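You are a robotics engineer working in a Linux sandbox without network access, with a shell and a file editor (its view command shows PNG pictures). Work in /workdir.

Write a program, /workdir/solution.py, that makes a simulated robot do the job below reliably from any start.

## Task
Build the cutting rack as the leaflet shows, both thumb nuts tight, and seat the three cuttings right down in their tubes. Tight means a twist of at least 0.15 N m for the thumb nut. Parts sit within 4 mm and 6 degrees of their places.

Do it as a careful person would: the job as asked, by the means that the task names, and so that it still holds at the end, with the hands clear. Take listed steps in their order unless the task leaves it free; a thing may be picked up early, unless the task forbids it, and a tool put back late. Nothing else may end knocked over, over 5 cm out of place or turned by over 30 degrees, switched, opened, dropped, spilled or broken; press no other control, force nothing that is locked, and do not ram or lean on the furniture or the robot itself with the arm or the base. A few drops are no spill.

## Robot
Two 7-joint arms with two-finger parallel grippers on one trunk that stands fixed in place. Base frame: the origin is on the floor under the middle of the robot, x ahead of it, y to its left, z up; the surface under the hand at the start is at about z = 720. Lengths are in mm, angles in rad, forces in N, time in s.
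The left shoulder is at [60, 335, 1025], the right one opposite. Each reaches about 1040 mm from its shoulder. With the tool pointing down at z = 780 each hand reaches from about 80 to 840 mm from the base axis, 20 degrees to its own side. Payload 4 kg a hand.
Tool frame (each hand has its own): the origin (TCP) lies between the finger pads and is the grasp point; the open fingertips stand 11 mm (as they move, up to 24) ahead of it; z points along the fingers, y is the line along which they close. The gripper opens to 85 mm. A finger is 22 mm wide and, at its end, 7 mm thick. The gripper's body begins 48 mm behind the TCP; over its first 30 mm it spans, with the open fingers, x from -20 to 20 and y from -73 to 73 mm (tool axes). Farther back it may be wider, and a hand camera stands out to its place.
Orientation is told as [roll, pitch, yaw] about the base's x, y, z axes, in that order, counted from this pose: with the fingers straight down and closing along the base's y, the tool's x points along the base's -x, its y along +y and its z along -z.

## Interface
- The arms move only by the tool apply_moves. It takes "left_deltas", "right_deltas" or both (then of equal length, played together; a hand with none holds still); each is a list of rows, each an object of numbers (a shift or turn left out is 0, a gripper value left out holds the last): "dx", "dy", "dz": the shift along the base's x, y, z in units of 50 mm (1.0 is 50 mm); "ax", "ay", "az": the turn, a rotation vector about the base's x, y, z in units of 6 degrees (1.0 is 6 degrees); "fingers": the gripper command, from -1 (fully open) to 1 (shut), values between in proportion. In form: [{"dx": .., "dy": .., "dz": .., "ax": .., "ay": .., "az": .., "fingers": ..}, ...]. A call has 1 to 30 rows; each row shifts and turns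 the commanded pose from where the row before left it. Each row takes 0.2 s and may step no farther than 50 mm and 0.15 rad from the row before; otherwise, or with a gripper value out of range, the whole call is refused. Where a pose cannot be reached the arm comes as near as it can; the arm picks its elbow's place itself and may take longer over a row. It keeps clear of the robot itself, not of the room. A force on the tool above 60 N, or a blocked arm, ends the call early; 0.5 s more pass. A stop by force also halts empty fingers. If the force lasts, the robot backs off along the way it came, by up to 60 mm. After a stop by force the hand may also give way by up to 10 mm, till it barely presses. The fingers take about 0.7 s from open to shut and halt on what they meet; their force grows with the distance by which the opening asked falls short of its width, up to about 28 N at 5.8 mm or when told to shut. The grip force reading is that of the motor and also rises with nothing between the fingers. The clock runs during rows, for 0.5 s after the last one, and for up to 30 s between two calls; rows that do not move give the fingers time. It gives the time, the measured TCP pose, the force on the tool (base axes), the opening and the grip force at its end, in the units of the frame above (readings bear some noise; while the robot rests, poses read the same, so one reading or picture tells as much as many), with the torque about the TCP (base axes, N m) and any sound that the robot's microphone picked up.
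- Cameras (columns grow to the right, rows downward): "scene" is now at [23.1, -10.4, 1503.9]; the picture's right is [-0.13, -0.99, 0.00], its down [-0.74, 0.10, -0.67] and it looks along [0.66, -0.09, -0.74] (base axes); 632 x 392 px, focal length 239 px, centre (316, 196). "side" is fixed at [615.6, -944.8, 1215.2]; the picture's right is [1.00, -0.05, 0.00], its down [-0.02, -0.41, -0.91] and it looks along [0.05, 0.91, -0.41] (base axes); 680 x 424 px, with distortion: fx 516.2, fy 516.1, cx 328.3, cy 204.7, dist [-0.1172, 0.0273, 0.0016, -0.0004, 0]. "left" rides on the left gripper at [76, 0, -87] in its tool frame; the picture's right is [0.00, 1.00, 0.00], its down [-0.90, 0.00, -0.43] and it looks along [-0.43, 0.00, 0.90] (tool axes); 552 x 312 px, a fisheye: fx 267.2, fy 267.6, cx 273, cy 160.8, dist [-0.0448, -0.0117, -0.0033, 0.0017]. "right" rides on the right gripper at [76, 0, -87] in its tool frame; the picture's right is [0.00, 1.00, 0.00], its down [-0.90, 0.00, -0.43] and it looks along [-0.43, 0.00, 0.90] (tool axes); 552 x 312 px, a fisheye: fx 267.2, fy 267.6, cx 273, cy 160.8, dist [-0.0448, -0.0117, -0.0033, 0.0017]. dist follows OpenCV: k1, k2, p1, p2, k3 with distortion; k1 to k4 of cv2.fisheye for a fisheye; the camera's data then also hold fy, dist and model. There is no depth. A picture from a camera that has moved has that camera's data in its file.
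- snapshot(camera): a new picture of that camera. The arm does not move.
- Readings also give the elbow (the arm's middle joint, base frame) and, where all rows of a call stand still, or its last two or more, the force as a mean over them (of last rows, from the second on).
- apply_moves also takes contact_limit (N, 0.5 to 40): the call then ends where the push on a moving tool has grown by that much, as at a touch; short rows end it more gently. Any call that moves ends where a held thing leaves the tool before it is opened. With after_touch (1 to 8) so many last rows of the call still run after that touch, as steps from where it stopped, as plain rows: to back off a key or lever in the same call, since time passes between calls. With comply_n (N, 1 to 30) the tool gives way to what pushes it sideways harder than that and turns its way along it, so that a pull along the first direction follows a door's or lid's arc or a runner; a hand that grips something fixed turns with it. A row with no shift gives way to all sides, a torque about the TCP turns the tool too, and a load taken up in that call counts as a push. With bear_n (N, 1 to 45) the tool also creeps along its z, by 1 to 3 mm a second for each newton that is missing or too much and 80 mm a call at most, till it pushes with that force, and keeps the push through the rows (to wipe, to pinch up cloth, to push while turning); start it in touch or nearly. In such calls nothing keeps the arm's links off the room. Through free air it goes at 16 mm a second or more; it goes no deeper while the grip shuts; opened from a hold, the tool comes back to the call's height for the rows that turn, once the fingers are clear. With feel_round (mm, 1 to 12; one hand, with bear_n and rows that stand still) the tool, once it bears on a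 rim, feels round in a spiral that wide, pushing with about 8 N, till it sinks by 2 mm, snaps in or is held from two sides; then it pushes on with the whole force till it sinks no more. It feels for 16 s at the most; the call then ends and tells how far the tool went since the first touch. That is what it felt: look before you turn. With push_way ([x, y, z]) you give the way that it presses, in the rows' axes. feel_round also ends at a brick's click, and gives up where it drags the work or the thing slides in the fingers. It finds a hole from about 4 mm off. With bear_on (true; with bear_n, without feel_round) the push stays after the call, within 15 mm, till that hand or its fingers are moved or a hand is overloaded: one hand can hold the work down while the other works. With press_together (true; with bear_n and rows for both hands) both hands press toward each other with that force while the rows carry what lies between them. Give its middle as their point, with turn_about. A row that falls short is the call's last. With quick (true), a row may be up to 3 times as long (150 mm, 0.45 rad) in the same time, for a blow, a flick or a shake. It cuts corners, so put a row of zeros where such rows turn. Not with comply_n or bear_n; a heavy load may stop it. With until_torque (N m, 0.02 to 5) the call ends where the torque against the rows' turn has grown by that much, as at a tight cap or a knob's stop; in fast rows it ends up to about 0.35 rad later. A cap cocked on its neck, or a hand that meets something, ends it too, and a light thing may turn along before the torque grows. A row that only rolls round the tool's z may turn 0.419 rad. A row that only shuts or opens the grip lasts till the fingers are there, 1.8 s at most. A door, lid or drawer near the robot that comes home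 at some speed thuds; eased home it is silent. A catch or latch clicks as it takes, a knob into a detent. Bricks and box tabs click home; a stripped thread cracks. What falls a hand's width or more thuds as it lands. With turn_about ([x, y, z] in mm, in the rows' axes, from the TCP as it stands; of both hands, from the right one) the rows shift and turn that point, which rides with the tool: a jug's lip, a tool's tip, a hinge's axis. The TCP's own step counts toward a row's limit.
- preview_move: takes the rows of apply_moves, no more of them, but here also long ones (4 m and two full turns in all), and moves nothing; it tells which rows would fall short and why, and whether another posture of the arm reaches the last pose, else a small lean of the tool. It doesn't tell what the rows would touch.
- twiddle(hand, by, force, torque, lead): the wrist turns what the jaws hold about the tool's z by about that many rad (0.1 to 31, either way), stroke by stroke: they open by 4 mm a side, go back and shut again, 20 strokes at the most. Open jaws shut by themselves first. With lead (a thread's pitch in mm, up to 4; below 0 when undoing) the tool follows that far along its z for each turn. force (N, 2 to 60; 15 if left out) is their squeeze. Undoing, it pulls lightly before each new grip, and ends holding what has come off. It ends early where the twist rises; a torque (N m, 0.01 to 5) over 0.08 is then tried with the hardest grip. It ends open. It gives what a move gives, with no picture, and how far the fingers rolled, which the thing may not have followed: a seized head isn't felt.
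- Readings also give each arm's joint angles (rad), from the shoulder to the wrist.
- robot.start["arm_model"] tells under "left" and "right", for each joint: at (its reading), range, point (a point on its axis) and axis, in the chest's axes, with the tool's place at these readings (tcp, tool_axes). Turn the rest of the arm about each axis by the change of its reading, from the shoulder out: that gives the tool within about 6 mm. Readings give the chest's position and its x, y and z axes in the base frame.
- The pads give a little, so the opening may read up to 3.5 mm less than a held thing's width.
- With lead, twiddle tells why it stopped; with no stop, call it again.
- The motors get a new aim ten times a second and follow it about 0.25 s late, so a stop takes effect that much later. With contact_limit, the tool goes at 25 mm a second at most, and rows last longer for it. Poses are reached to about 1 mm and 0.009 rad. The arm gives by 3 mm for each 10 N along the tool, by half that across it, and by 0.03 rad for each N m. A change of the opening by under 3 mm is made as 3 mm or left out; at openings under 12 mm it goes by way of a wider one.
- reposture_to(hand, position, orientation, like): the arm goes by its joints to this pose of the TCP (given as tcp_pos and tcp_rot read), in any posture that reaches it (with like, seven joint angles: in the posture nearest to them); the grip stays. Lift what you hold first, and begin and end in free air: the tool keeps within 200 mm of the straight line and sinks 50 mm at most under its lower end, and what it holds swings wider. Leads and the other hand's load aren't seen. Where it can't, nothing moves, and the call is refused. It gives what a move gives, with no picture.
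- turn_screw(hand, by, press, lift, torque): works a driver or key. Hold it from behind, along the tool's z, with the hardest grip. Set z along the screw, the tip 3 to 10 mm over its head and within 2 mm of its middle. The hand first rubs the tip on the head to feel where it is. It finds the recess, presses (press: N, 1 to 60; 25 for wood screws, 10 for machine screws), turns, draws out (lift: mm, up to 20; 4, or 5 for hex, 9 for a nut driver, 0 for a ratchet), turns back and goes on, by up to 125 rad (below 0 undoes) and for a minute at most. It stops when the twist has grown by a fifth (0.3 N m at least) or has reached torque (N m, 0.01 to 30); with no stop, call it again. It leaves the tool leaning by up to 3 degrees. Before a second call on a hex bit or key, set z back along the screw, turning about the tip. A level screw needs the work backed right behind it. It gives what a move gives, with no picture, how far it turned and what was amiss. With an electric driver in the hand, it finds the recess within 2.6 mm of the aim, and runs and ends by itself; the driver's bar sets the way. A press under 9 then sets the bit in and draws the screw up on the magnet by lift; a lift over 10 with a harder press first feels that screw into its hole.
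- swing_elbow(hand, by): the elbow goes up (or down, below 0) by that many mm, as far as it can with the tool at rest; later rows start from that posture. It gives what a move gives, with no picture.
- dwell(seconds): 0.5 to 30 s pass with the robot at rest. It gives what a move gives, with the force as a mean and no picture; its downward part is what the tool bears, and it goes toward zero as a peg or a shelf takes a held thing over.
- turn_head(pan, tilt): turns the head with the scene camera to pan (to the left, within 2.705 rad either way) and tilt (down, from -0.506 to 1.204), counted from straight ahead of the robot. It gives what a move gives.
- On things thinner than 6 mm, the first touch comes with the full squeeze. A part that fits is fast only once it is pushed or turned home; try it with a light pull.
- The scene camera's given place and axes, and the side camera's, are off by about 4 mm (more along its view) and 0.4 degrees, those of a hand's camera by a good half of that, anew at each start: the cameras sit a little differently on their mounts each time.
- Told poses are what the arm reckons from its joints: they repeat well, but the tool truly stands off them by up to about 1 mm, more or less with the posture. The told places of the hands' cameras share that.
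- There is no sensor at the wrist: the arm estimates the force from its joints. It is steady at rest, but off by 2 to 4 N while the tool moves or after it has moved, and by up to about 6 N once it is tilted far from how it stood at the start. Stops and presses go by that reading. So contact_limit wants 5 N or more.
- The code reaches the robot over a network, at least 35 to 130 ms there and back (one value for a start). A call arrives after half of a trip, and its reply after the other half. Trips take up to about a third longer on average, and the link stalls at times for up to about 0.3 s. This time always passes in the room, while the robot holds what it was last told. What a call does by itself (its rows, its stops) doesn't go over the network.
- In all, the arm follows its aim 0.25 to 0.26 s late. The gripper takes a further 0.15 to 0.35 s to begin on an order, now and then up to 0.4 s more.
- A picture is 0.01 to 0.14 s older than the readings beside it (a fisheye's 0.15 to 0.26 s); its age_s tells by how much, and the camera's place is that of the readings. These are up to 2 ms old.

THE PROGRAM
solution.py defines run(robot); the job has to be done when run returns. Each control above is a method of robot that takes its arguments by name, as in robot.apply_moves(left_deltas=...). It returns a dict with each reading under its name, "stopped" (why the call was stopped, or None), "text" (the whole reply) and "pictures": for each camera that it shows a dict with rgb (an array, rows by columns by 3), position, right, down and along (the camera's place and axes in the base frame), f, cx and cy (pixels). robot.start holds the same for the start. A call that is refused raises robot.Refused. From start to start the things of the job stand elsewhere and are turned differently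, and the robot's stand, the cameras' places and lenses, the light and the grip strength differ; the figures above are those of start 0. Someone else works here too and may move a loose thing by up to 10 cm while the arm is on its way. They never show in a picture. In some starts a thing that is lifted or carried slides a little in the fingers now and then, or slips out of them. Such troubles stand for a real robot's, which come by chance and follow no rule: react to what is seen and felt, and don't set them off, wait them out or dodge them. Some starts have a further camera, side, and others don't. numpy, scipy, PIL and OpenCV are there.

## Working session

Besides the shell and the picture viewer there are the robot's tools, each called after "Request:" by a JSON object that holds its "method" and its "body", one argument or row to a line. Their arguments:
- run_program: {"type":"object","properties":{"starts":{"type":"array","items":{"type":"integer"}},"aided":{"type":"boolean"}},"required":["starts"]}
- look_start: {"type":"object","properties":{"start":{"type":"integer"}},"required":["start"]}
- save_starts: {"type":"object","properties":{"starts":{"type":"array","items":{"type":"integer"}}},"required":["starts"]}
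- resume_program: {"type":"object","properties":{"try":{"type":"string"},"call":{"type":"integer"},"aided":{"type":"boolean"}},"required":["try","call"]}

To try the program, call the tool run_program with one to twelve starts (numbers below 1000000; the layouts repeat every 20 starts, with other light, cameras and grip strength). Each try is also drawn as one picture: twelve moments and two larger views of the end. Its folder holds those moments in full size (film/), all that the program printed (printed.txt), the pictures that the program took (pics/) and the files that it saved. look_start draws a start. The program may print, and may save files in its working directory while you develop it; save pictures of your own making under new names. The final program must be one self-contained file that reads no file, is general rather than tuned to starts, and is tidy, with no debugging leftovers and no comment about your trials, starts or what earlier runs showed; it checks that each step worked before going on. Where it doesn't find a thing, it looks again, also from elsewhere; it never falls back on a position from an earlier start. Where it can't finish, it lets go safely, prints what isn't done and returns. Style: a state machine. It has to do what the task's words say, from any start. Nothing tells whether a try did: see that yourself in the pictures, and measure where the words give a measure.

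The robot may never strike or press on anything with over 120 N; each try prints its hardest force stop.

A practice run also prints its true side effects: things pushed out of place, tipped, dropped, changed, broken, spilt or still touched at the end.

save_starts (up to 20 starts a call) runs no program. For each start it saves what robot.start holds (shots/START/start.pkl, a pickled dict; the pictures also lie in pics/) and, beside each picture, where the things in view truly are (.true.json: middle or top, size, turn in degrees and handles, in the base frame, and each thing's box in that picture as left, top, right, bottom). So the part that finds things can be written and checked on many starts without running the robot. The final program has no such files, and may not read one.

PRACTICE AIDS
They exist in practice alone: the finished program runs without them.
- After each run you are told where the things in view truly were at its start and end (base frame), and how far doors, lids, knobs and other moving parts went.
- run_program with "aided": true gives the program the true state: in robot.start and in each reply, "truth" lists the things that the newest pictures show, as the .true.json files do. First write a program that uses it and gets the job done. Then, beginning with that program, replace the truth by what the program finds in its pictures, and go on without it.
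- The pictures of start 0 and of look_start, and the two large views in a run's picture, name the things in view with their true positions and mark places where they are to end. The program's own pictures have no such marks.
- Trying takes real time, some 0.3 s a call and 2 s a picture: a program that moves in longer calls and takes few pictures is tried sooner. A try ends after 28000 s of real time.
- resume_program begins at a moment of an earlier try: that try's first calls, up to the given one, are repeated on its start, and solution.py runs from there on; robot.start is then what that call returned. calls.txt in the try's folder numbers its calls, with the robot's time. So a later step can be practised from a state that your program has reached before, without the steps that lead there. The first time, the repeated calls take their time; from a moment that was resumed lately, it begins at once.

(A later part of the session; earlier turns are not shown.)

View /workdir/v/scenes0.png

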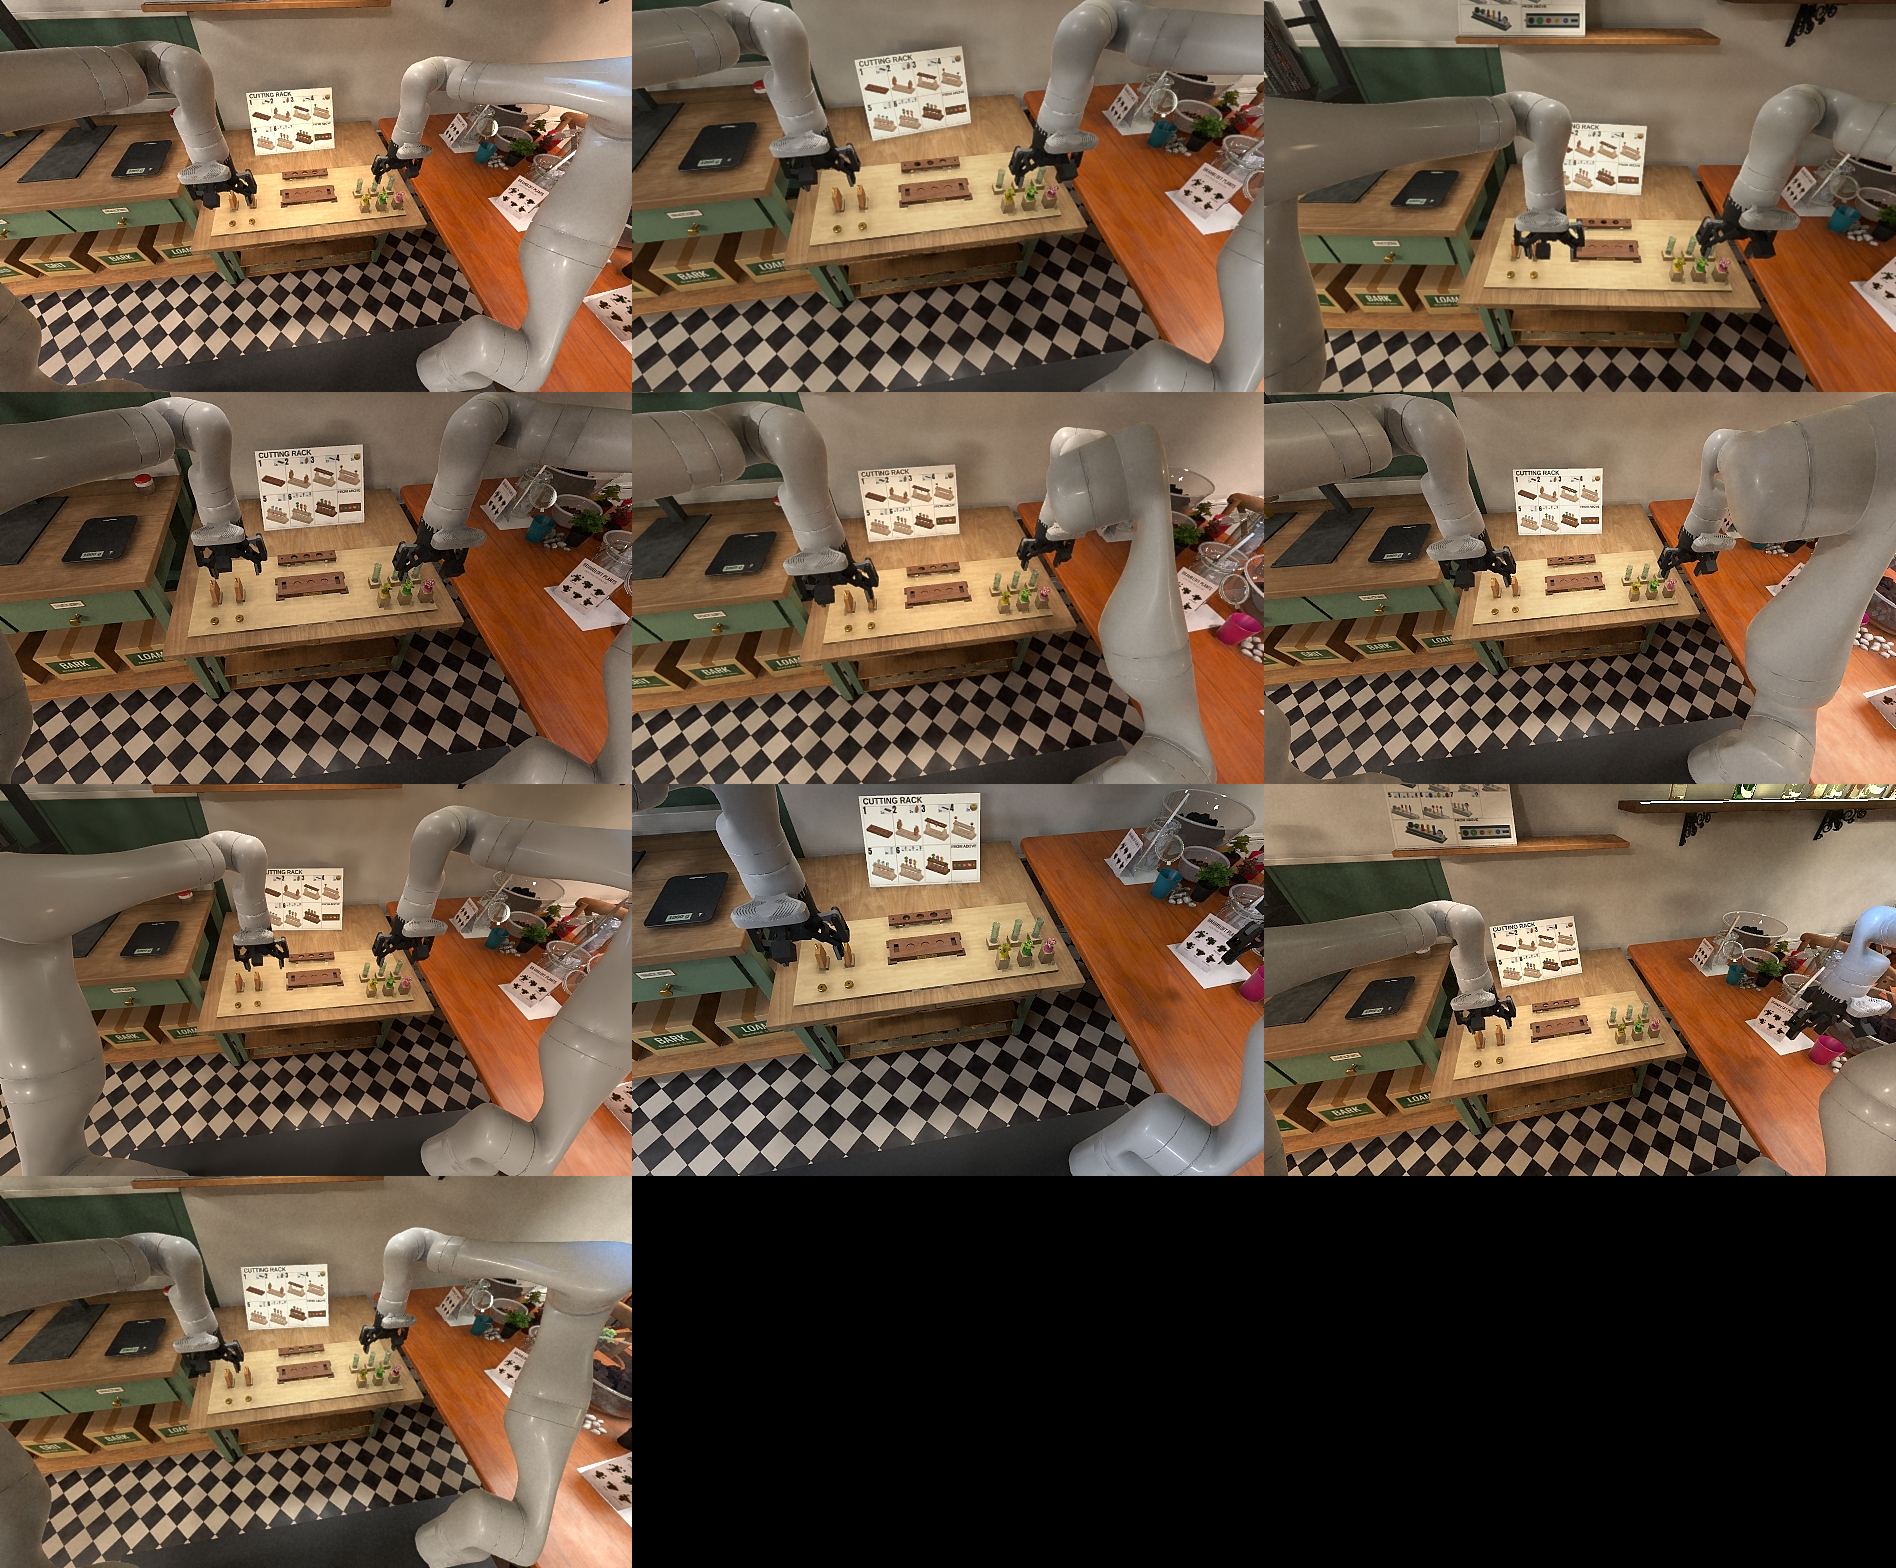

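View /workdir/v/scenes1.png

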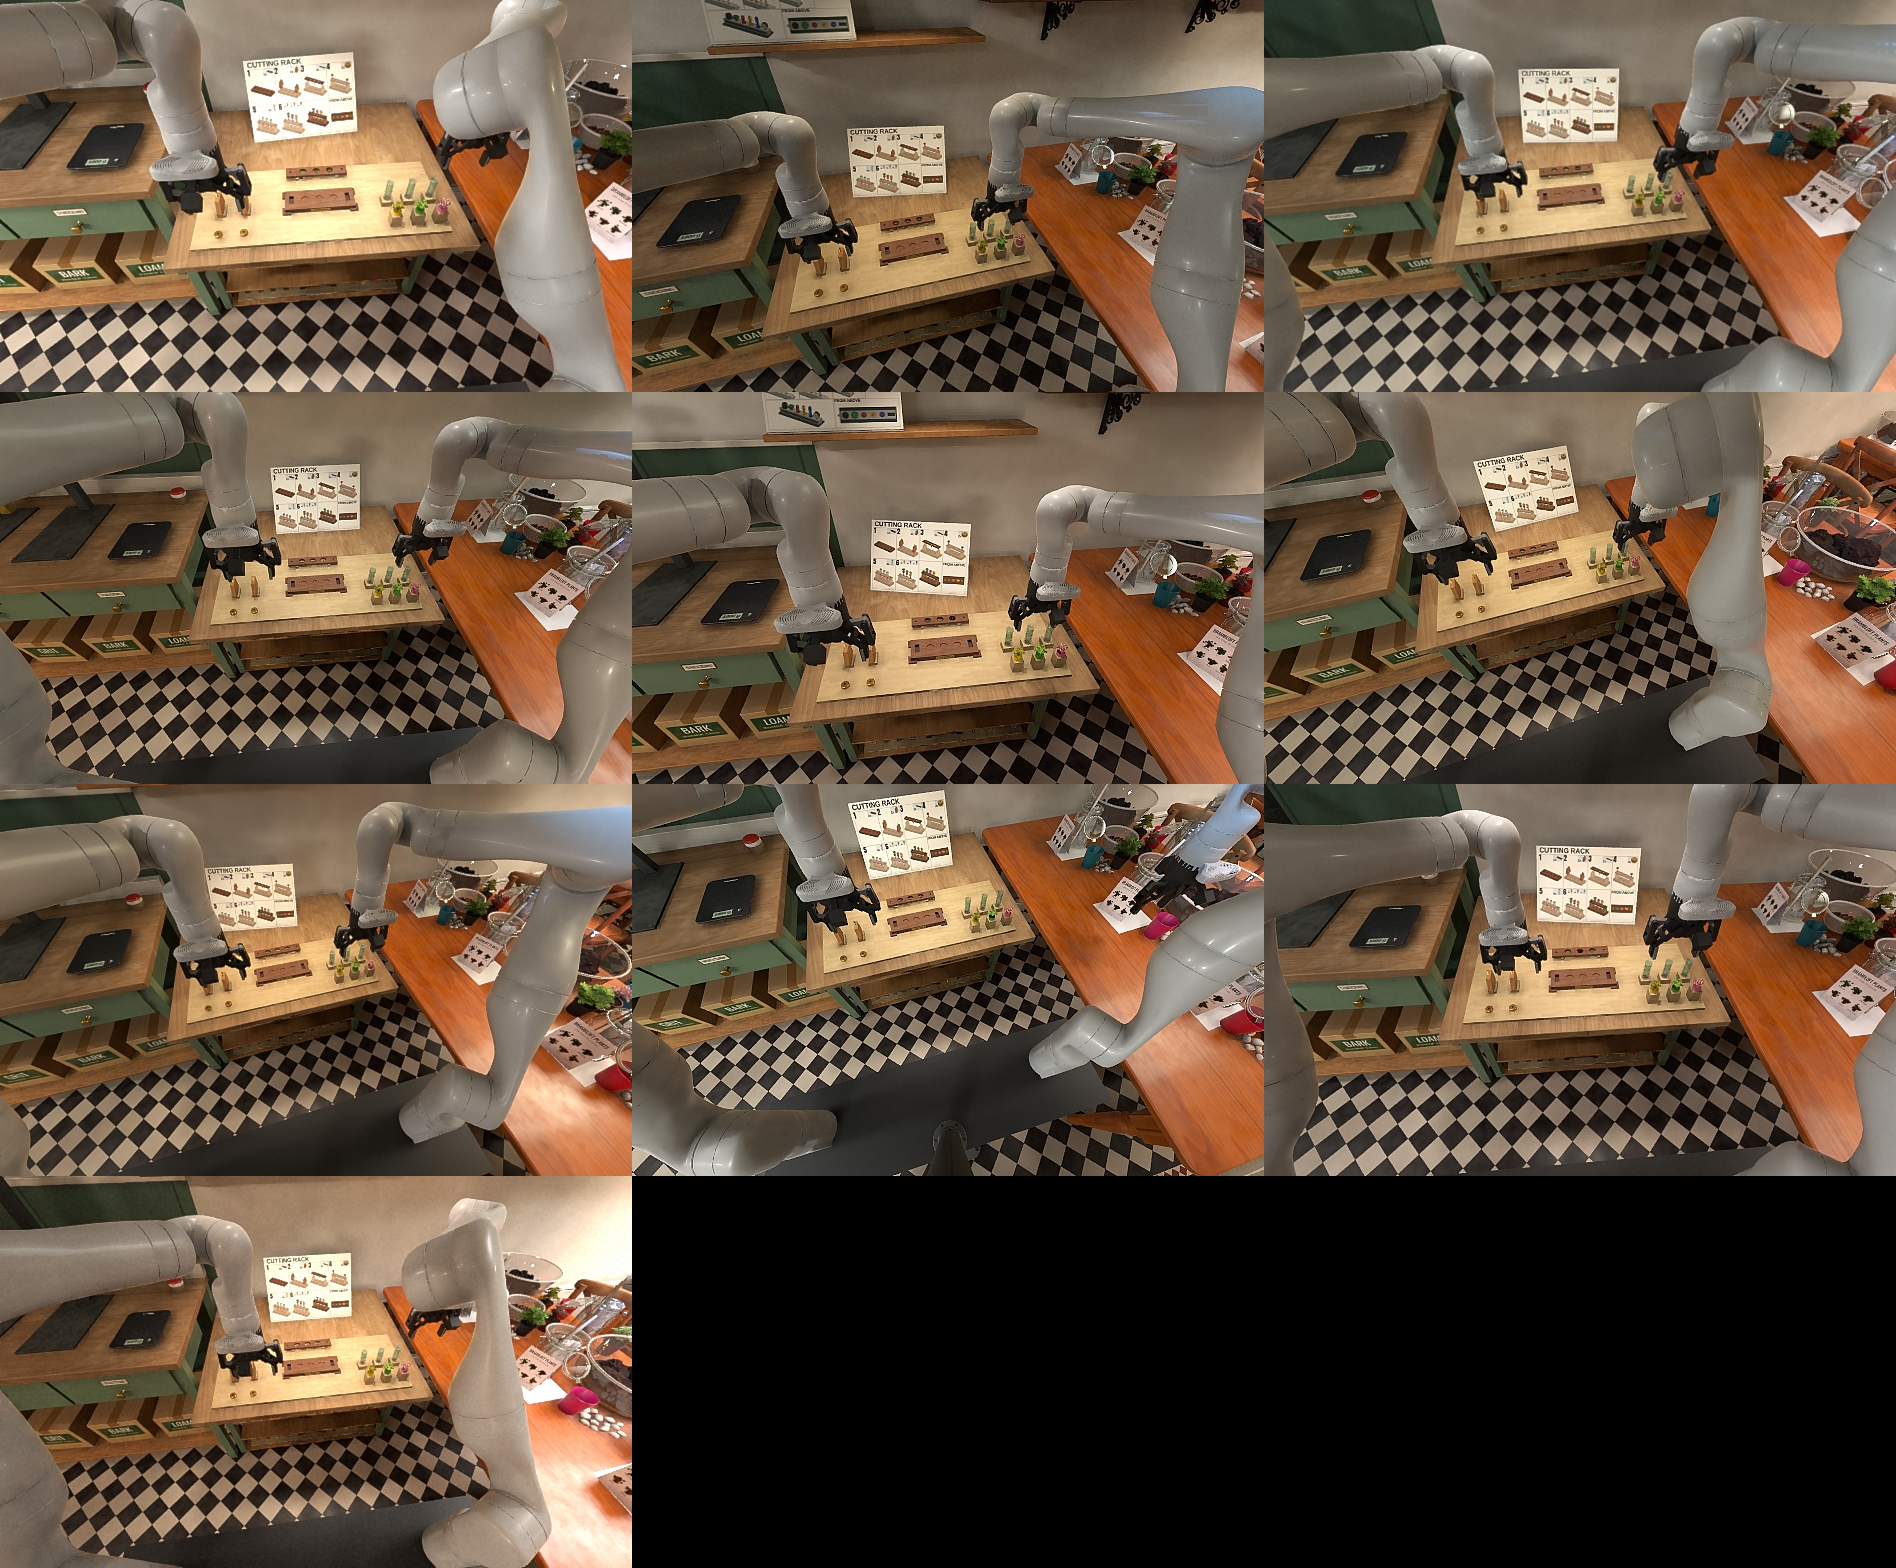

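View /workdir/v/side0.png

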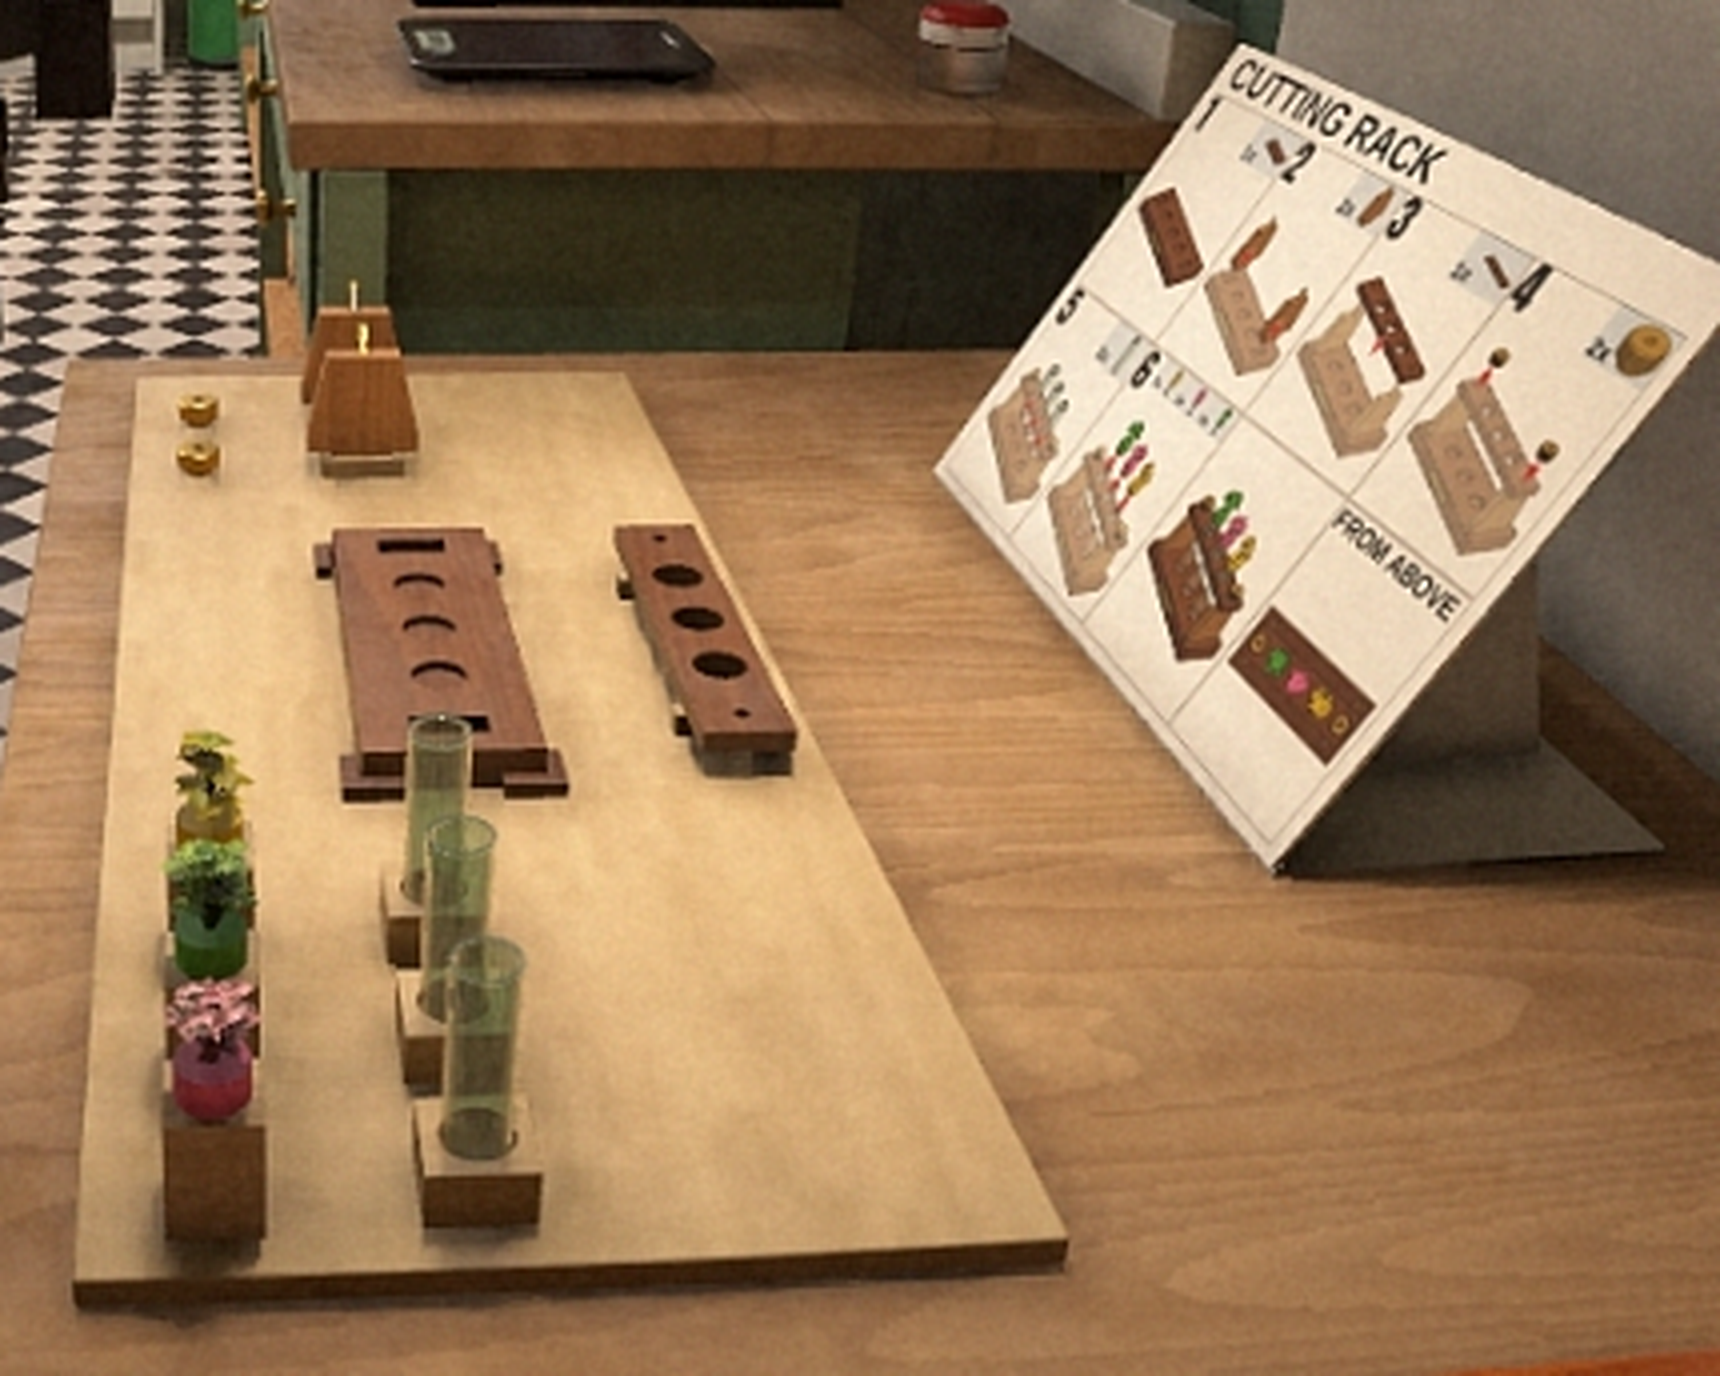

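```bash
cd /workdir; cat > cam.py <<'EOF'
import numpy as np, cv2, json
def load(path):
    p=json.load(open(path.replace('.png','.json')))
    p['rgb']=cv2.imread(path)[:,:,::-1].copy()
    return p
def project(p,P):
    P=np.asarray(P,float)
    d=P-np.asarray(p['position'])
    x=d@np.asarray(p['right']);y=d@np.asarray(p['down']);z=d@np.asarray(p['along'])
    f=p['f'];fy=p.get('fy',f);k=p.get('dist');m=p.get('model')
    if m=='fisheye':
        r=np.hypot(x,y);t=np.arctan2(r,z);t2=t*t
        td=t*(1+t2*(k[0]+t2*(k[1]+t2*(k[2]+t2*k[3]))));s=td/np.maximum(r,1e-9)
        u,v=x*s,y*s
    else:
        z=np.maximum(z,1e-6);u,v=x/z,y/z
        if k is not None:
            r2=u*u+v*v;g=1+r2*(k[0]+r2*(k[1]+r2*k[4]))
            u,v=u*g+2*k[2]*u*v+k[3]*(r2+2*u*u),v*g+k[2]*(r2+2*v*v)+2*k[3]*u*v
    return np.stack([p['cx']+f*u,p['cy']+fy*v],-1)
def plane(p,o,a,b,na,nb):
    A,B=np.meshgrid(np.arange(na),np.arange(nb))
    P=np.asarray(o,float)+A[...,None]*np.asarray(a,float)+B[...,None]*np.asarray(b,float)
    uv=project(p,P).astype(np.float32)
    return cv2.remap(p['rgb'],uv[...,0],uv[...,1],cv2.INTER_CUBIC)
def save(n,im): cv2.imwrite(n,np.ascontiguousarray(im[...,::-1]) if im.ndim==3 else im)
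def grid(ims,nc):
    h=max(i.shape[0] for i in ims);w=max(i.shape[1] for i in ims)
    nr=(len(ims)+nc-1)//nc
    G=np.zeros((nr*h,nc*w,3),np.uint8)
    for k,i in enumerate(ims):
        if i.ndim==2: i=np.dstack([i]*3)
        G[(k//nc)*h:(k//nc)*h+i.shape[0],(k%nc)*w:(k%nc)*w+i.shape[1]]=i
    return G
EOF
python3 -c "
from cam import *
ims=[]
for s in range(20):
    p=load(f'shots/{s}/pics/000_scene.png')
    c=project(p,[1060,-75,830])
    ims.append(cv2.resize(cv2.getRectSubPix(p['rgb'],(130,100),tuple(map(float,c))),None,fx=3,fy=3,interpolation=cv2.INTER_CUBIC))
    print(s,{c:(lambda q:(q['rgb'].shape,q['f'],q.get('model'),q['position']))(load(f'shots/{s}/pics/000_{c}.png')) for c in ['scene','left','right','side']})
save('v/a.png',grid(ims,5))
"
```

```text
0 {'scene': ((392, 632, 3), 238.6, None, [23.1, -10.4, 1503.9]), 'left': ((312, 552, 3), 267.2, 'fisheye', [359.6, 148.2, 1139.8]), 'right': ((312, 552, 3), 267.2, 'fisheye', [459.1, -328.0, 1069.6]), 'side': ((424, 680, 3), 516.2, 'radial', [615.6, -944.8, 1215.2])}
1 {'scene': ((392, 632, 3), 307.9, None, [22.1, -11.7, 1502.8]), 'left': ((312, 552, 3), 267.2, 'fisheye', [441.0, 170.7, 1112.6]), 'right': ((312, 552, 3), 267.2, 'fisheye', [386.5, -284.6, 1109.5]), 'side': ((424, 680, 3), 490.3, 'radial', [660.9, -1017.3, 1085.3])}
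2 {'scene': ((392, 632, 3), 290.1, None, [31.6, 2.2, 1519.0]), 'left': ((312, 552, 3), 267.2, 'fisheye', [378.2, 73.1, 1112.4]), 'right': ((312, 552, 3), 267.2, 'fisheye', [373.8, -304.5, 1128.4]), 'side': ((424, 680, 3), 507.4, 'radial', [284.0, 666.7, 1118.4])}
3 {'scene': ((392, 632, 3), 306.3, None, [22.6, -10.2, 1503.2]), 'left': ((312, 552, 3), 267.2, 'fisheye', [457.0, 111.1, 1101.8]), 'right': ((312, 552, 3), 267.2, 'fisheye', [379.9, -296.4, 1111.6]), 'side': ((424, 680, 3), 528.4, 'radial', [77.6, 941.0, 1178.9])}
4 {'scene': ((392, 632, 3), 278.7, None, [24.0, -12.2, 1505.8]), 'left': ((312, 552, 3), 267.2, 'fisheye', [361.9, 142.4, 1153.4]), 'right': ((312, 552, 3), 267.2, 'fisheye', [491.9, -354.4, 1067.9]), 'side': ((424, 680, 3), 506.5, 'radial', [221.7, 620.4, 1148.5])}
5 {'scene': ((392, 632, 3), 249.8, None, [22.7, -10.0, 1503.2]), 'left': ((312, 552, 3), 267.2, 'fisheye', [357.9, 153.2, 1163.2]), 'right': ((312, 552, 3), 267.2, 'fisheye', [396.0, -346.1, 1096.8]), 'side': ((424, 680, 3), 473.6, 'radial', [212.1, 559.3, 1264.7])}
6 {'scene': ((392, 632, 3), 242.2, None, [23.1, -9.1, 1503.7]), 'left': ((312, 552, 3), 267.2, 'fisheye', [460.7, 87.3, 1098.7]), 'right': ((312, 552, 3), 267.2, 'fisheye', [392.3, -274.8, 1146.5]), 'side': ((424, 680, 3), 518.3, 'radial', [327.0, -862.1, 1184.3])}
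7 {'scene': ((392, 632, 3), 323.4, None, [17.6, -13.1, 1496.8]), 'left': ((312, 552, 3), 267.2, 'fisheye', [358.1, 150.4, 1147.2]), 'right': ((312, 552, 3), 267.2, 'fisheye', [271.1, -706.5, 1090.2]), 'side': ((424, 680, 3), 528.4, 'radial', [-21.4, 951.6, 1160.7])}
8 {'scene': ((392, 632, 3), 250.6, None, [29.4, -17.5, 1518.0]), 'left': ((312, 552, 3), 267.2, 'fisheye', [452.7, 129.0, 1088.9]), 'right': ((312, 552, 3), 267.2, 'fisheye', [271.2, -705.7, 1082.3]), 'side': ((424, 680, 3), 528.4, 'radial', [622.5, -1229.7, 1242.1])}
9 {'scene': ((392, 632, 3), 239.3, None, [22.7, -12.5, 1503.7]), 'left': ((312, 552, 3), 267.2, 'fisheye', [437.2, 178.7, 1098.5]), 'right': ((312, 552, 3), 267.2, 'fisheye', [487.2, -311.3, 1066.6]), 'side': ((424, 680, 3), 528.4, 'radial', [87.8, -718.1, 1072.0])}
10 {'scene': ((392, 632, 3), 319.7, None, [24.1, -7.1, 1505.1]), 'left': ((312, 552, 3), 267.2, 'fisheye', [359.2, 149.0, 1142.5]), 'right': ((312, 552, 3), 267.2, 'fisheye', [492.9, -406.1, 1093.7]), 'side': ((424, 680, 3), 528.4, 'radial', [3.9, 884.7, 1273.6])}
11 {'scene': ((392, 632, 3), 281.5, None, [28.4, -21.9, 1518.2]), 'left': ((312, 552, 3), 267.2, 'fisheye', [449.8, 137.2, 1075.9]), 'right': ((312, 552, 3), 267.2, 'fisheye', [458.9, -295.3, 1068.1]), 'side': ((424, 680, 3), 528.4, 'radial', [236.9, 663.5, 1072.7])}
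12 {'scene': ((392, 632, 3), 283.2, None, [22.8, -11.4, 1503.7]), 'left': ((312, 552, 3), 267.2, 'fisheye', [454.8, 118.9, 1068.0]), 'right': ((312, 552, 3), 267.2, 'fisheye', [423.5, -330.8, 1100.5]), 'side': ((424, 680, 3), 528.4, 'radial', [40.0, -662.4, 1079.6])}
13 {'scene': ((392, 632, 3), 256.8, None, [23.2, -7.3, 1503.5]), 'left': ((312, 552, 3), 267.2, 'fisheye', [373.0, 100.2, 1165.1]), 'right': ((312, 552, 3), 267.2, 'fisheye', [452.7, -337.7, 1097.3]), 'side': ((424, 680, 3), 528.4, 'radial', [254.3, -832.4, 1191.2])}
14 {'scene': ((392, 632, 3), 297.4, None, [31.3, -10.0, 1519.7]), 'left': ((312, 552, 3), 267.2, 'fisheye', [358.3, 152.4, 1151.8]), 'right': ((312, 552, 3), 267.2, 'fisheye', [477.6, -294.3, 1070.0]), 'side': ((424, 680, 3), 528.4, 'radial', [63.3, -693.1, 1049.7])}
15 {'scene': ((392, 632, 3), 255.8, None, [16.9, -23.0, 1499.1]), 'left': ((312, 552, 3), 267.2, 'fisheye', [372.9, 101.0, 1167.3]), 'right': ((312, 552, 3), 267.2, 'fisheye', [427.2, -345.8, 1085.2]), 'side': ((424, 680, 3), 467.2, 'radial', [386.4, 675.5, 1268.1])}
16 {'scene': ((392, 632, 3), 234.9, None, [18.9, -21.1, 1501.1]), 'left': ((312, 552, 3), 267.2, 'fisheye', [374.6, 93.4, 1136.6]), 'right': ((312, 552, 3), 267.2, 'fisheye', [391.1, -279.4, 1126.2]), 'side': ((424, 680, 3), 528.4, 'radial', [121.1, -741.8, 1095.1])}
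17 {'scene': ((392, 632, 3), 234.4, None, [7.3, -17.3, 1486.6]), 'left': ((312, 552, 3), 267.2, 'fisheye', [373.8, 97.4, 1144.5]), 'right': ((312, 552, 3), 267.2, 'fisheye', [271.3, -705.9, 1083.9]), 'side': ((424, 680, 3), 516.7, 'radial', [256.8, 661.3, 1244.1])}
18 {'scene': ((392, 632, 3), 294.1, None, [23.4, -6.5, 1503.8]), 'left': ((312, 552, 3), 267.2, 'fisheye', [458.7, 100.1, 1079.2]), 'right': ((312, 552, 3), 267.2, 'fisheye', [405.2, -252.7, 1158.4]), 'side': ((424, 680, 3), 502.0, 'radial', [319.8, 684.9, 1146.3])}
19 {'scene': ((392, 632, 3), 245.4, None, [22.6, -10.3, 1503.1]), 'left': ((312, 552, 3), 267.2, 'fisheye', [375.4, 91.0, 1119.6]), 'right': ((312, 552, 3), 267.2, 'fisheye', [483.6, -417.6, 1099.5]), 'side': ((424, 680, 3), 528.4, 'radial', [134.4, -749.3, 1146.7])}
```

View /workdir/v/a.png

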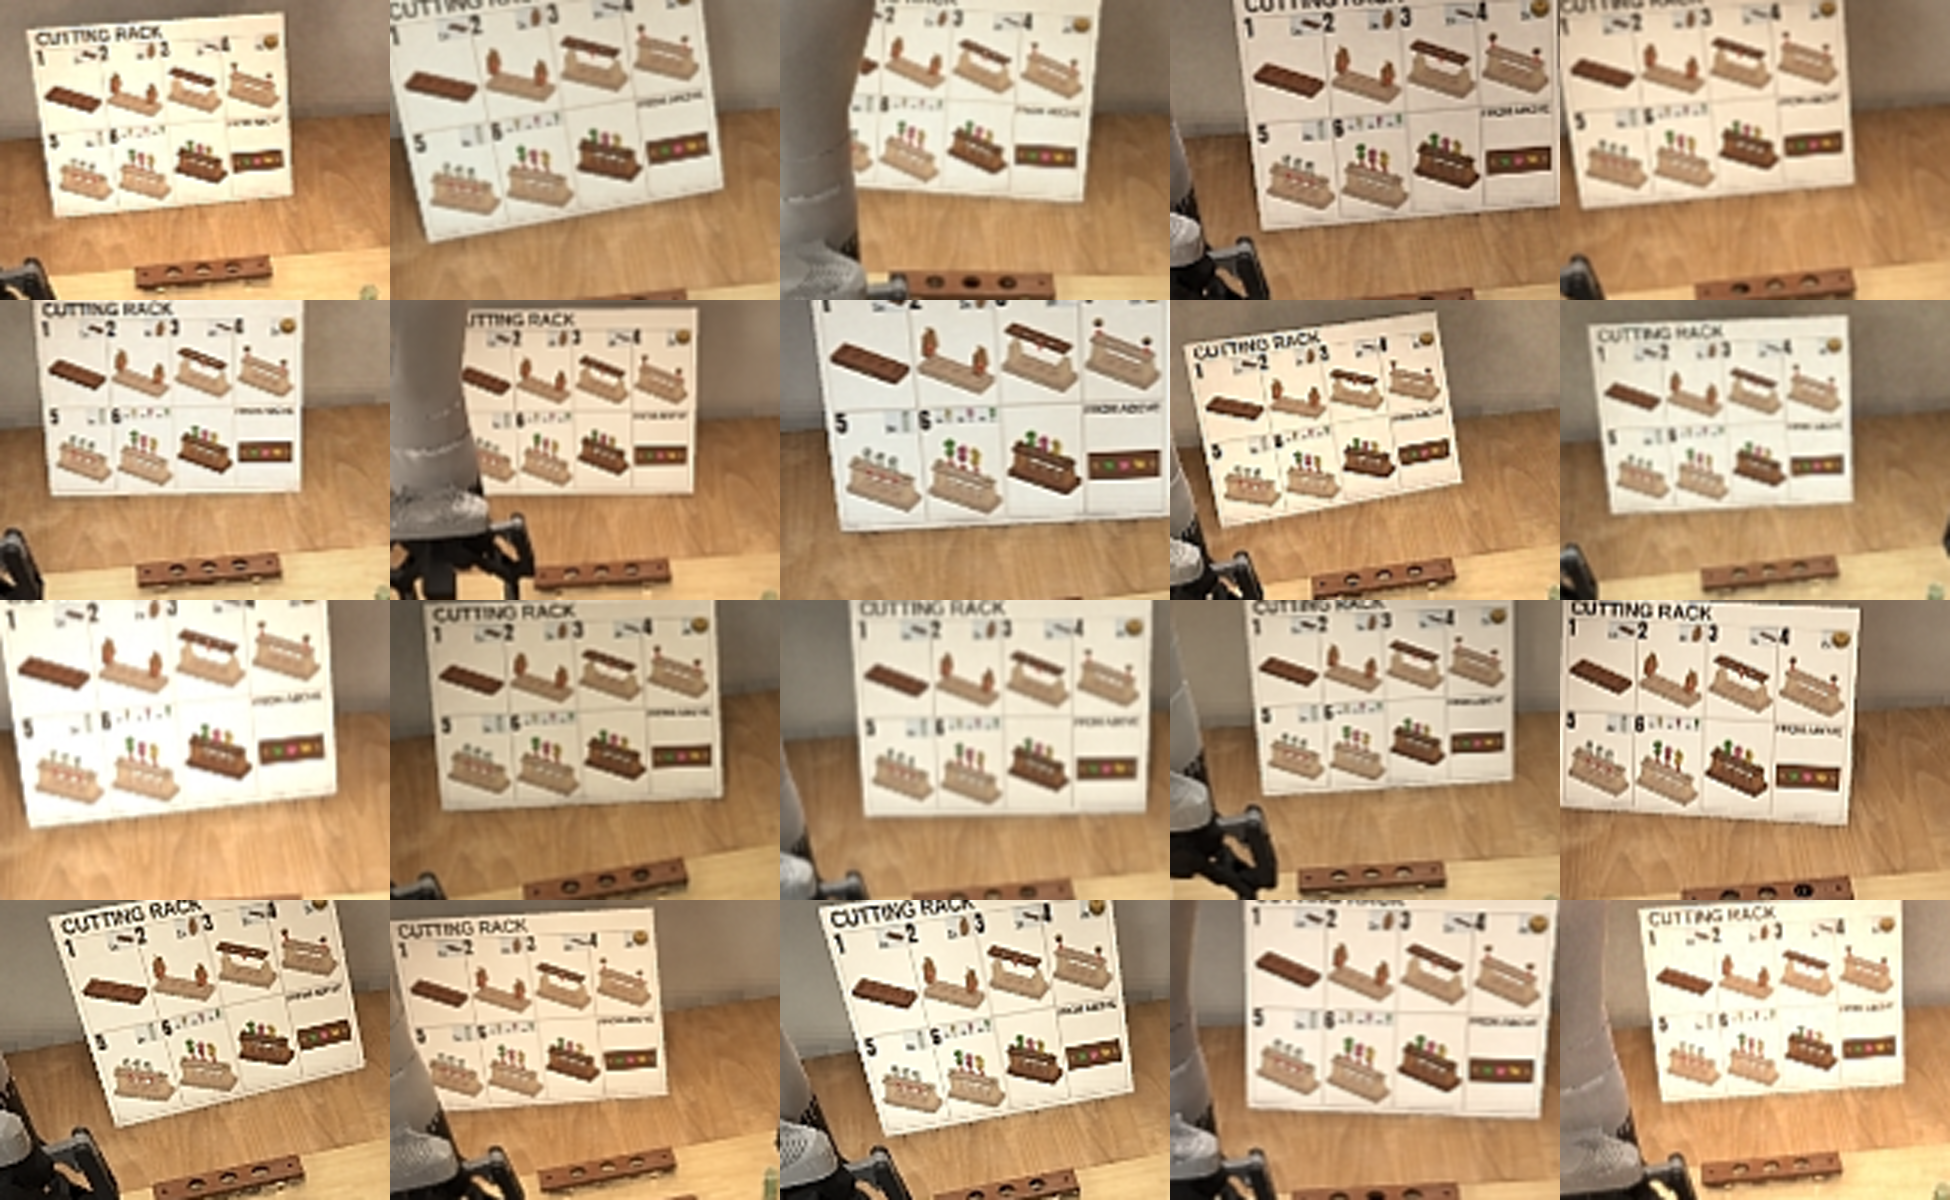

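Request:
{"method": "look_start", "body": {
  "start": 2
}}

```text
time: 0.0
left_tcp_pos: [453.8, 72.7, 1025.8]
left_tcp_rot: [0.0, 0.0, 0.0]
left_contact_force: [0.0, 0.0, 0.0]
left_torque: [0.0, 0.0, 0.0]
left_gripper_width: 85.2
left_grip_force: 0.2
left_joint angles: [0.29, 0.443, -0.447, 1.401, 0.192, 1.34, 2.4]
left_elbow: [233.1, 284.9, 1405.8]
right_tcp_pos: [449.7, -304.9, 1040.8]
right_tcp_rot: [0.002, 0.0, -0.002]
right_contact_force: [0.0, 0.0, 0.0]
right_torque: [0.0, 0.0, 0.0]
right_gripper_width: 85.2
right_grip_force: 0.1
right_joint angles: [-0.822, 0.661, -1.546, 1.609, 0.661, 1.525, 2.388]
right_elbow: [223.9, -524.1, 1361.2]
chest position: [-0.0, 0.1, 1024.8]
chest axes: [[1.0, -0.0004, 0.0], [0.0004, 1.0, 0.0], [0.0, 0.0, 1.0]]
head pan, tilt: [0.026, 0.656]
pictures: runs/002_start2/pics/000_scene.png, runs/002_start2/pics/000_right.png, runs/002_start2/pics/000_left.png, runs/002_start2/pics/000_side.png
```

```bash
cd /workdir; cat > explib.py <<'EOF'
import numpy as np, pickle, time
from scipy.spatial.transform import Rotation as Rot
R0=np.diag([-1.,1,-1])
def rpy(r): return Rot.from_euler('xyz',r)
class X:
    def __init__(s,robot):
        s.r=robot; s.last=robot.start; s.log=[]
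    def pose(s,h): return np.array(s.last[h+'_tcp_pos'],float), rpy(s.last[h+'_tcp_rot'])
    def rows(s,h,p,r=(0,0,0),step=45,f=None,nmin=1):
        p0,r0=s.pose(h)
        d=np.array(p,float)-p0; w=(rpy(r)*r0.inv()).as_rotvec()
        n=max(nmin,int(np.ceil(max(np.linalg.norm(d)/step,np.linalg.norm(w)/0.14))))
        row=dict(zip(('dx','dy','dz','ax','ay','az'),map(float,np.r_[d/50,w/np.radians(6)]/n)))
        if f is not None: row['fingers']=f
        return [dict(row) for _ in range(n)]
    def go(s,h,p,r=(0,0,0),step=45,f=None,still=1,**kw):
        rows=s.rows(h,p,r,step,f)+[{} for _ in range(still)]
        return s.call('apply_moves',**{h+'_deltas':rows},**kw)
    def call(s,name,**kw):
        t=time.time()
        o=getattr(s.r,name)(**kw); s.last={**s.last,**o}; s.o=o
        return o
    def show(s,h,tag=''):
        o=s.last
        print(tag,'t',o['time'],h,o[h+'_tcp_pos'],o[h+'_tcp_rot'],'F',o[h+'_contact_force'],'T',o[h+'_torque'],'w',o[h+'_gripper_width'],o[h+'_grip_force'],'stop',o.get('stopped'))
    def snap(s,c,tag):
        o=s.call('snapshot',camera=c)
        s.log.append(dict(tag=tag,cam=c,pic=o['pictures'][c],st={k:v for k,v in s.last.items() if k not in('pictures','arm_model')}))
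    def dump(s,n='log.pkl'): pickle.dump(s.log,open(n,'wb'))
EOF
cat > mk.sh <<'EOF'
#!/bin/bash
cat explib.py "$1" > solution.py
EOF
chmod +x mk.sh
cat > e1.py <<'EOF'
def run(robot):
    x=X(robot)
    print([m for m in dir(robot) if not m.startswith('_')])
    o=x.go('right',[600,-360,950]); print(o['text']); print(list(o['pictures']), [k for k in o])
    x.snap('right','rplants')
    print(x.o['text'])
    for tag,p,r in [('r1',[640,-360,880],(0,0,0)),('r2',[700,-360,880],(0,0,0)),('r3',[610,-360,870],(0,0,0)),('r4',[560,-360,870],(0,-.6,0)),('r5',[530,-360,800],(0,-.9,0)),('r6',[600,-360,950],(0,0,0))]:
        x.go('right',p,r); x.show('right',tag); x.snap('right',tag)
    x.go('right',[500,-450,1000])
    for tag,p,r in [('l0',[620,200,950],(0,0,0)),('l1',[610,200,850],(0,0,0)),('l2',[610,160,780],(0,0,0)),('l2b',[610,160,870],(0,0,0)),('l3',[700,160,860],(0,0,0)),('l3b',[700,200,870],(0,0,-1.57)),('l3c',[700,100,870],(0,0,1.57)),('l3d',[700,100,830],(0,0,1.57)),('l3e',[700,50,870],(0,0,0)),('l4',[720,-75,900],(0,0,0)),('l5',[720,-75,810],(0,0,0)),('l6',[720,15,790],(0,0,0)),('l7',[720,-75,790],(0,0,0)),('l8',[720,-165,790],(0,0,0)),
        ('l9',[840,-75,860],(0,0,0)),('l10',[850,-75,800],(0,0,0)),('l11',[850,15,790],(0,0,0)),('l12',[850,-75,900],(0,-.6,0)),('l13',[900,-170,900],(0,-.6,0)),('l14',[900,0,900],(0,-.6,0)),('l15',[700,-75,1000],(0,0,0))]:
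        x.go('left',p,r); x.show('left',tag); x.snap('left',tag)
    x.dump()
EOF
./mk.sh e1.py
```

```text
(no output)
```

Request:
{"method": "run_program", "body": {
  "starts": [0],
  "aided": true
}}

```text
start 0: the program ran to its end; ended at 57 s after 57 calls; force stops 0; side effects: none; picture: runs/003_start0/film.png
truly, at the start (base frame, mm): rack upright middle [703.0, 235.0, 777.0], turned -90.0 degrees; rack upright middle [703.0, 160.0, 777.0], turned -90.0 degrees; tube rail middle [848.0, -75.0, 749.0], turned -90.0 degrees; rooting tube middle [698.0, -290.0, 778.0], turned -90.0 degrees; rooting tube middle [698.0, -359.0, 778.0], turned -90.0 degrees; rooting tube middle [698.0, -428.0, 778.0], turned -90.0 degrees; ivy cutting middle [612.0, -363.0, 779.0], turned -90.0 degrees; nerve plant cutting middle [613.0, -432.0, 775.0], turned -90.0 degrees; peperomia cutting middle [615.0, -296.0, 780.0], turned -90.0 degrees; thumb nut middle [608.0, 235.0, 739.0], turned -90.0 degrees; thumb nut middle [608.0, 160.0, 739.0], turned -90.0 degrees; cutting rack base middle [718.0, -75.0, 742.0], turned -90.0 degrees; cutting rack board middle [728.0, -75.0, 749.0], turned -90.0 degrees
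truly, at the end (base frame, mm): rack upright middle [703.0, 235.0, 777.0], turned -90.0 degrees; rack upright middle [703.0, 160.0, 777.0], turned -90.0 degrees; tube rail middle [848.0, -75.0, 749.0], turned -90.0 degrees; rooting tube middle [698.0, -290.0, 778.0], turned -90.0 degrees; rooting tube middle [698.0, -359.0, 778.0], turned -90.0 degrees; rooting tube middle [698.0, -428.0, 778.0], turned -90.0 degrees; ivy cutting middle [612.0, -363.0, 779.0], turned -90.0 degrees; nerve plant cutting middle [613.0, -432.0, 775.0], turned -90.0 degrees; peperomia cutting middle [615.0, -296.0, 780.0], turned -90.0 degrees; thumb nut middle [608.0, 235.0, 739.0], turned -90.0 degrees; thumb nut middle [608.0, 160.0, 739.0], turned -90.0 degrees; cutting rack base middle [718.0, -75.0, 742.0], turned -90.0 degrees; cutting rack board middle [728.0, -75.0, 749.0], turned -90.0 degrees; cutting rack leaflet middle [1149.0, -45.0, 853.0], turned -89.0 degrees
 -0.2, -0.7] T [0.19, 0.19, 0.14] w 85.2 0.0 stop None
l1 t 20.5 left [609.7, 199.8, 849.9] [0.002, 0.0, 0.002] F [0.0, 1.0, 0.2] T [0.07, 0.17, 0.08] w 85.2 0.0 stop None
l2 t 22.0 left [610.0, 160.3, 780.4] [0.0, -0.001, -0.005] F [-0.6, 0.1, -0.1] T [0.17, 0.07, -0.06] w 85.2 0.0 stop None
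l2b t 23.3 left [609.9, 159.7, 870.8] [-0.002, -0.003, 0.004] F [0.1, -0.1, -0.4] T [0.09, 0.11, -0.03] w 85.2 0.1 stop None
l3 t 25.0 left [700.2, 159.7, 859.1] [-0.004, 0.0, 0.002] F [-0.9, -0.3, -0.2] T [0.11, 0.09, 0.01] w 85.2 0.1 stop None
l3b t 27.5 left [700.6, 176.8, 863.9] [0.0, 0.0, -0.64] F [0.1, 0.2, -0.5] T [0.1, 0.19, 0.19] w 85.2 0.1 stop None
l3c t 31.6 left [700.5, 99.7, 869.8] [-0.003, 0.002, 1.565] F [-1.0, -0.1, -1.1] T [0.18, -0.02, 0.06] w 85.2 0.0 stop None
l3d t 32.8 left [699.4, 100.8, 829.6] [0.005, 0.0, 1.572] F [-0.2, -1.0, 0.7] T [0.24, 0.16, 0.03] w 85.2 0.0 stop None
l3e t 36.1 left [701.2, 49.6, 871.3] [-0.005, -0.002, -0.004] F [0.3, 0.2, -1.3] T [0.1, 0.1, -0.14] w 85.2 0.0 stop None
l4 t 37.7 left [704.9, 14.6, 879.2] [-0.005, -0.002, -0.002] F [-0.7, 0.1, 0.1] T [0.09, 0.08, 0.09] w 85.2 0.1 stop None
l5 t 39.2 left [704.9, 7.5, 873.4] [-0.006, -0.01, -0.002] F [0.3, -0.8, -0.7] T [0.11, 0.21, 0.07] w 85.2 0.1 stop None
l6 t 40.7 left [719.9, 15.7, 789.3] [-0.002, 0.002, 0.005] F [-1.0, -0.5, 0.5] T [0.2, -0.02, -0.08] w 85.2 0.0 stop None
l7 t 42.4 left [717.5, 5.7, 789.9] [-0.005, -0.003, 0.004] F [0.9, 0.7, -0.8] T [-0.05, 0.39, 0.04] w 85.2 0.0 stop None
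l8 t 44.4 left [716.1, -3.7, 789.7] [-0.007, -0.014, 0.003] F [-0.4, 0.2, -0.3] T [-0.05, 0.14, 0.01] w 85.2 0.1 stop None
l9 t 45.8 left [717.0, -4.5, 790.8] [-0.009, -0.016, 0.003] F [-0.8, 0.1, 0.0] T [-0.03, 0.07, -0.04] w 85.2 0.1 stop None
l10 t 47.2 left [718.2, -4.6, 790.4] [-0.01, -0.019, 0.004] F [-0.7, -0.2, 0.6] T [-0.11, 0.09, -0.02] w 85.2 0.0 stop None
l11 t 48.6 left [719.2, -3.6, 790.2] [-0.011, -0.022, 0.003] F [0.1, -0.3, -0.7] T [0.0, 0.13, -0.12] w 85.2 0.1 stop None
l12 t 51.7 left [796.3, -45.1, 855.6] [-0.012, -0.375, 0.005] F [-1.1, -1.1, -0.9] T [0.24, 0.0, -0.04] w 85.2 0.1 stop None
l13 t 53.2 left [797.7, -47.8, 856.7] [-0.014, -0.384, 0.005] F [0.0, -0.7, -1.5] T [0.2, 0.14, -0.05] w 85.2 0.0 stop None
l14 t 55.2 left [822.3, -34.3, 867.4] [-0.016, -0.445, 0.007] F [-0.9, -2.2, 0.0] T [0.26, 0.0, 0.11] w 85.2 0.1 stop None
l15 t 56.7 left [812.3, -36.9, 875.9] [-0.012, -0.426, -0.002] F [-0.8, -0.6, -2.0] T [0.08, -0.1, -0.03] w 85.2 0.1 stop None
```

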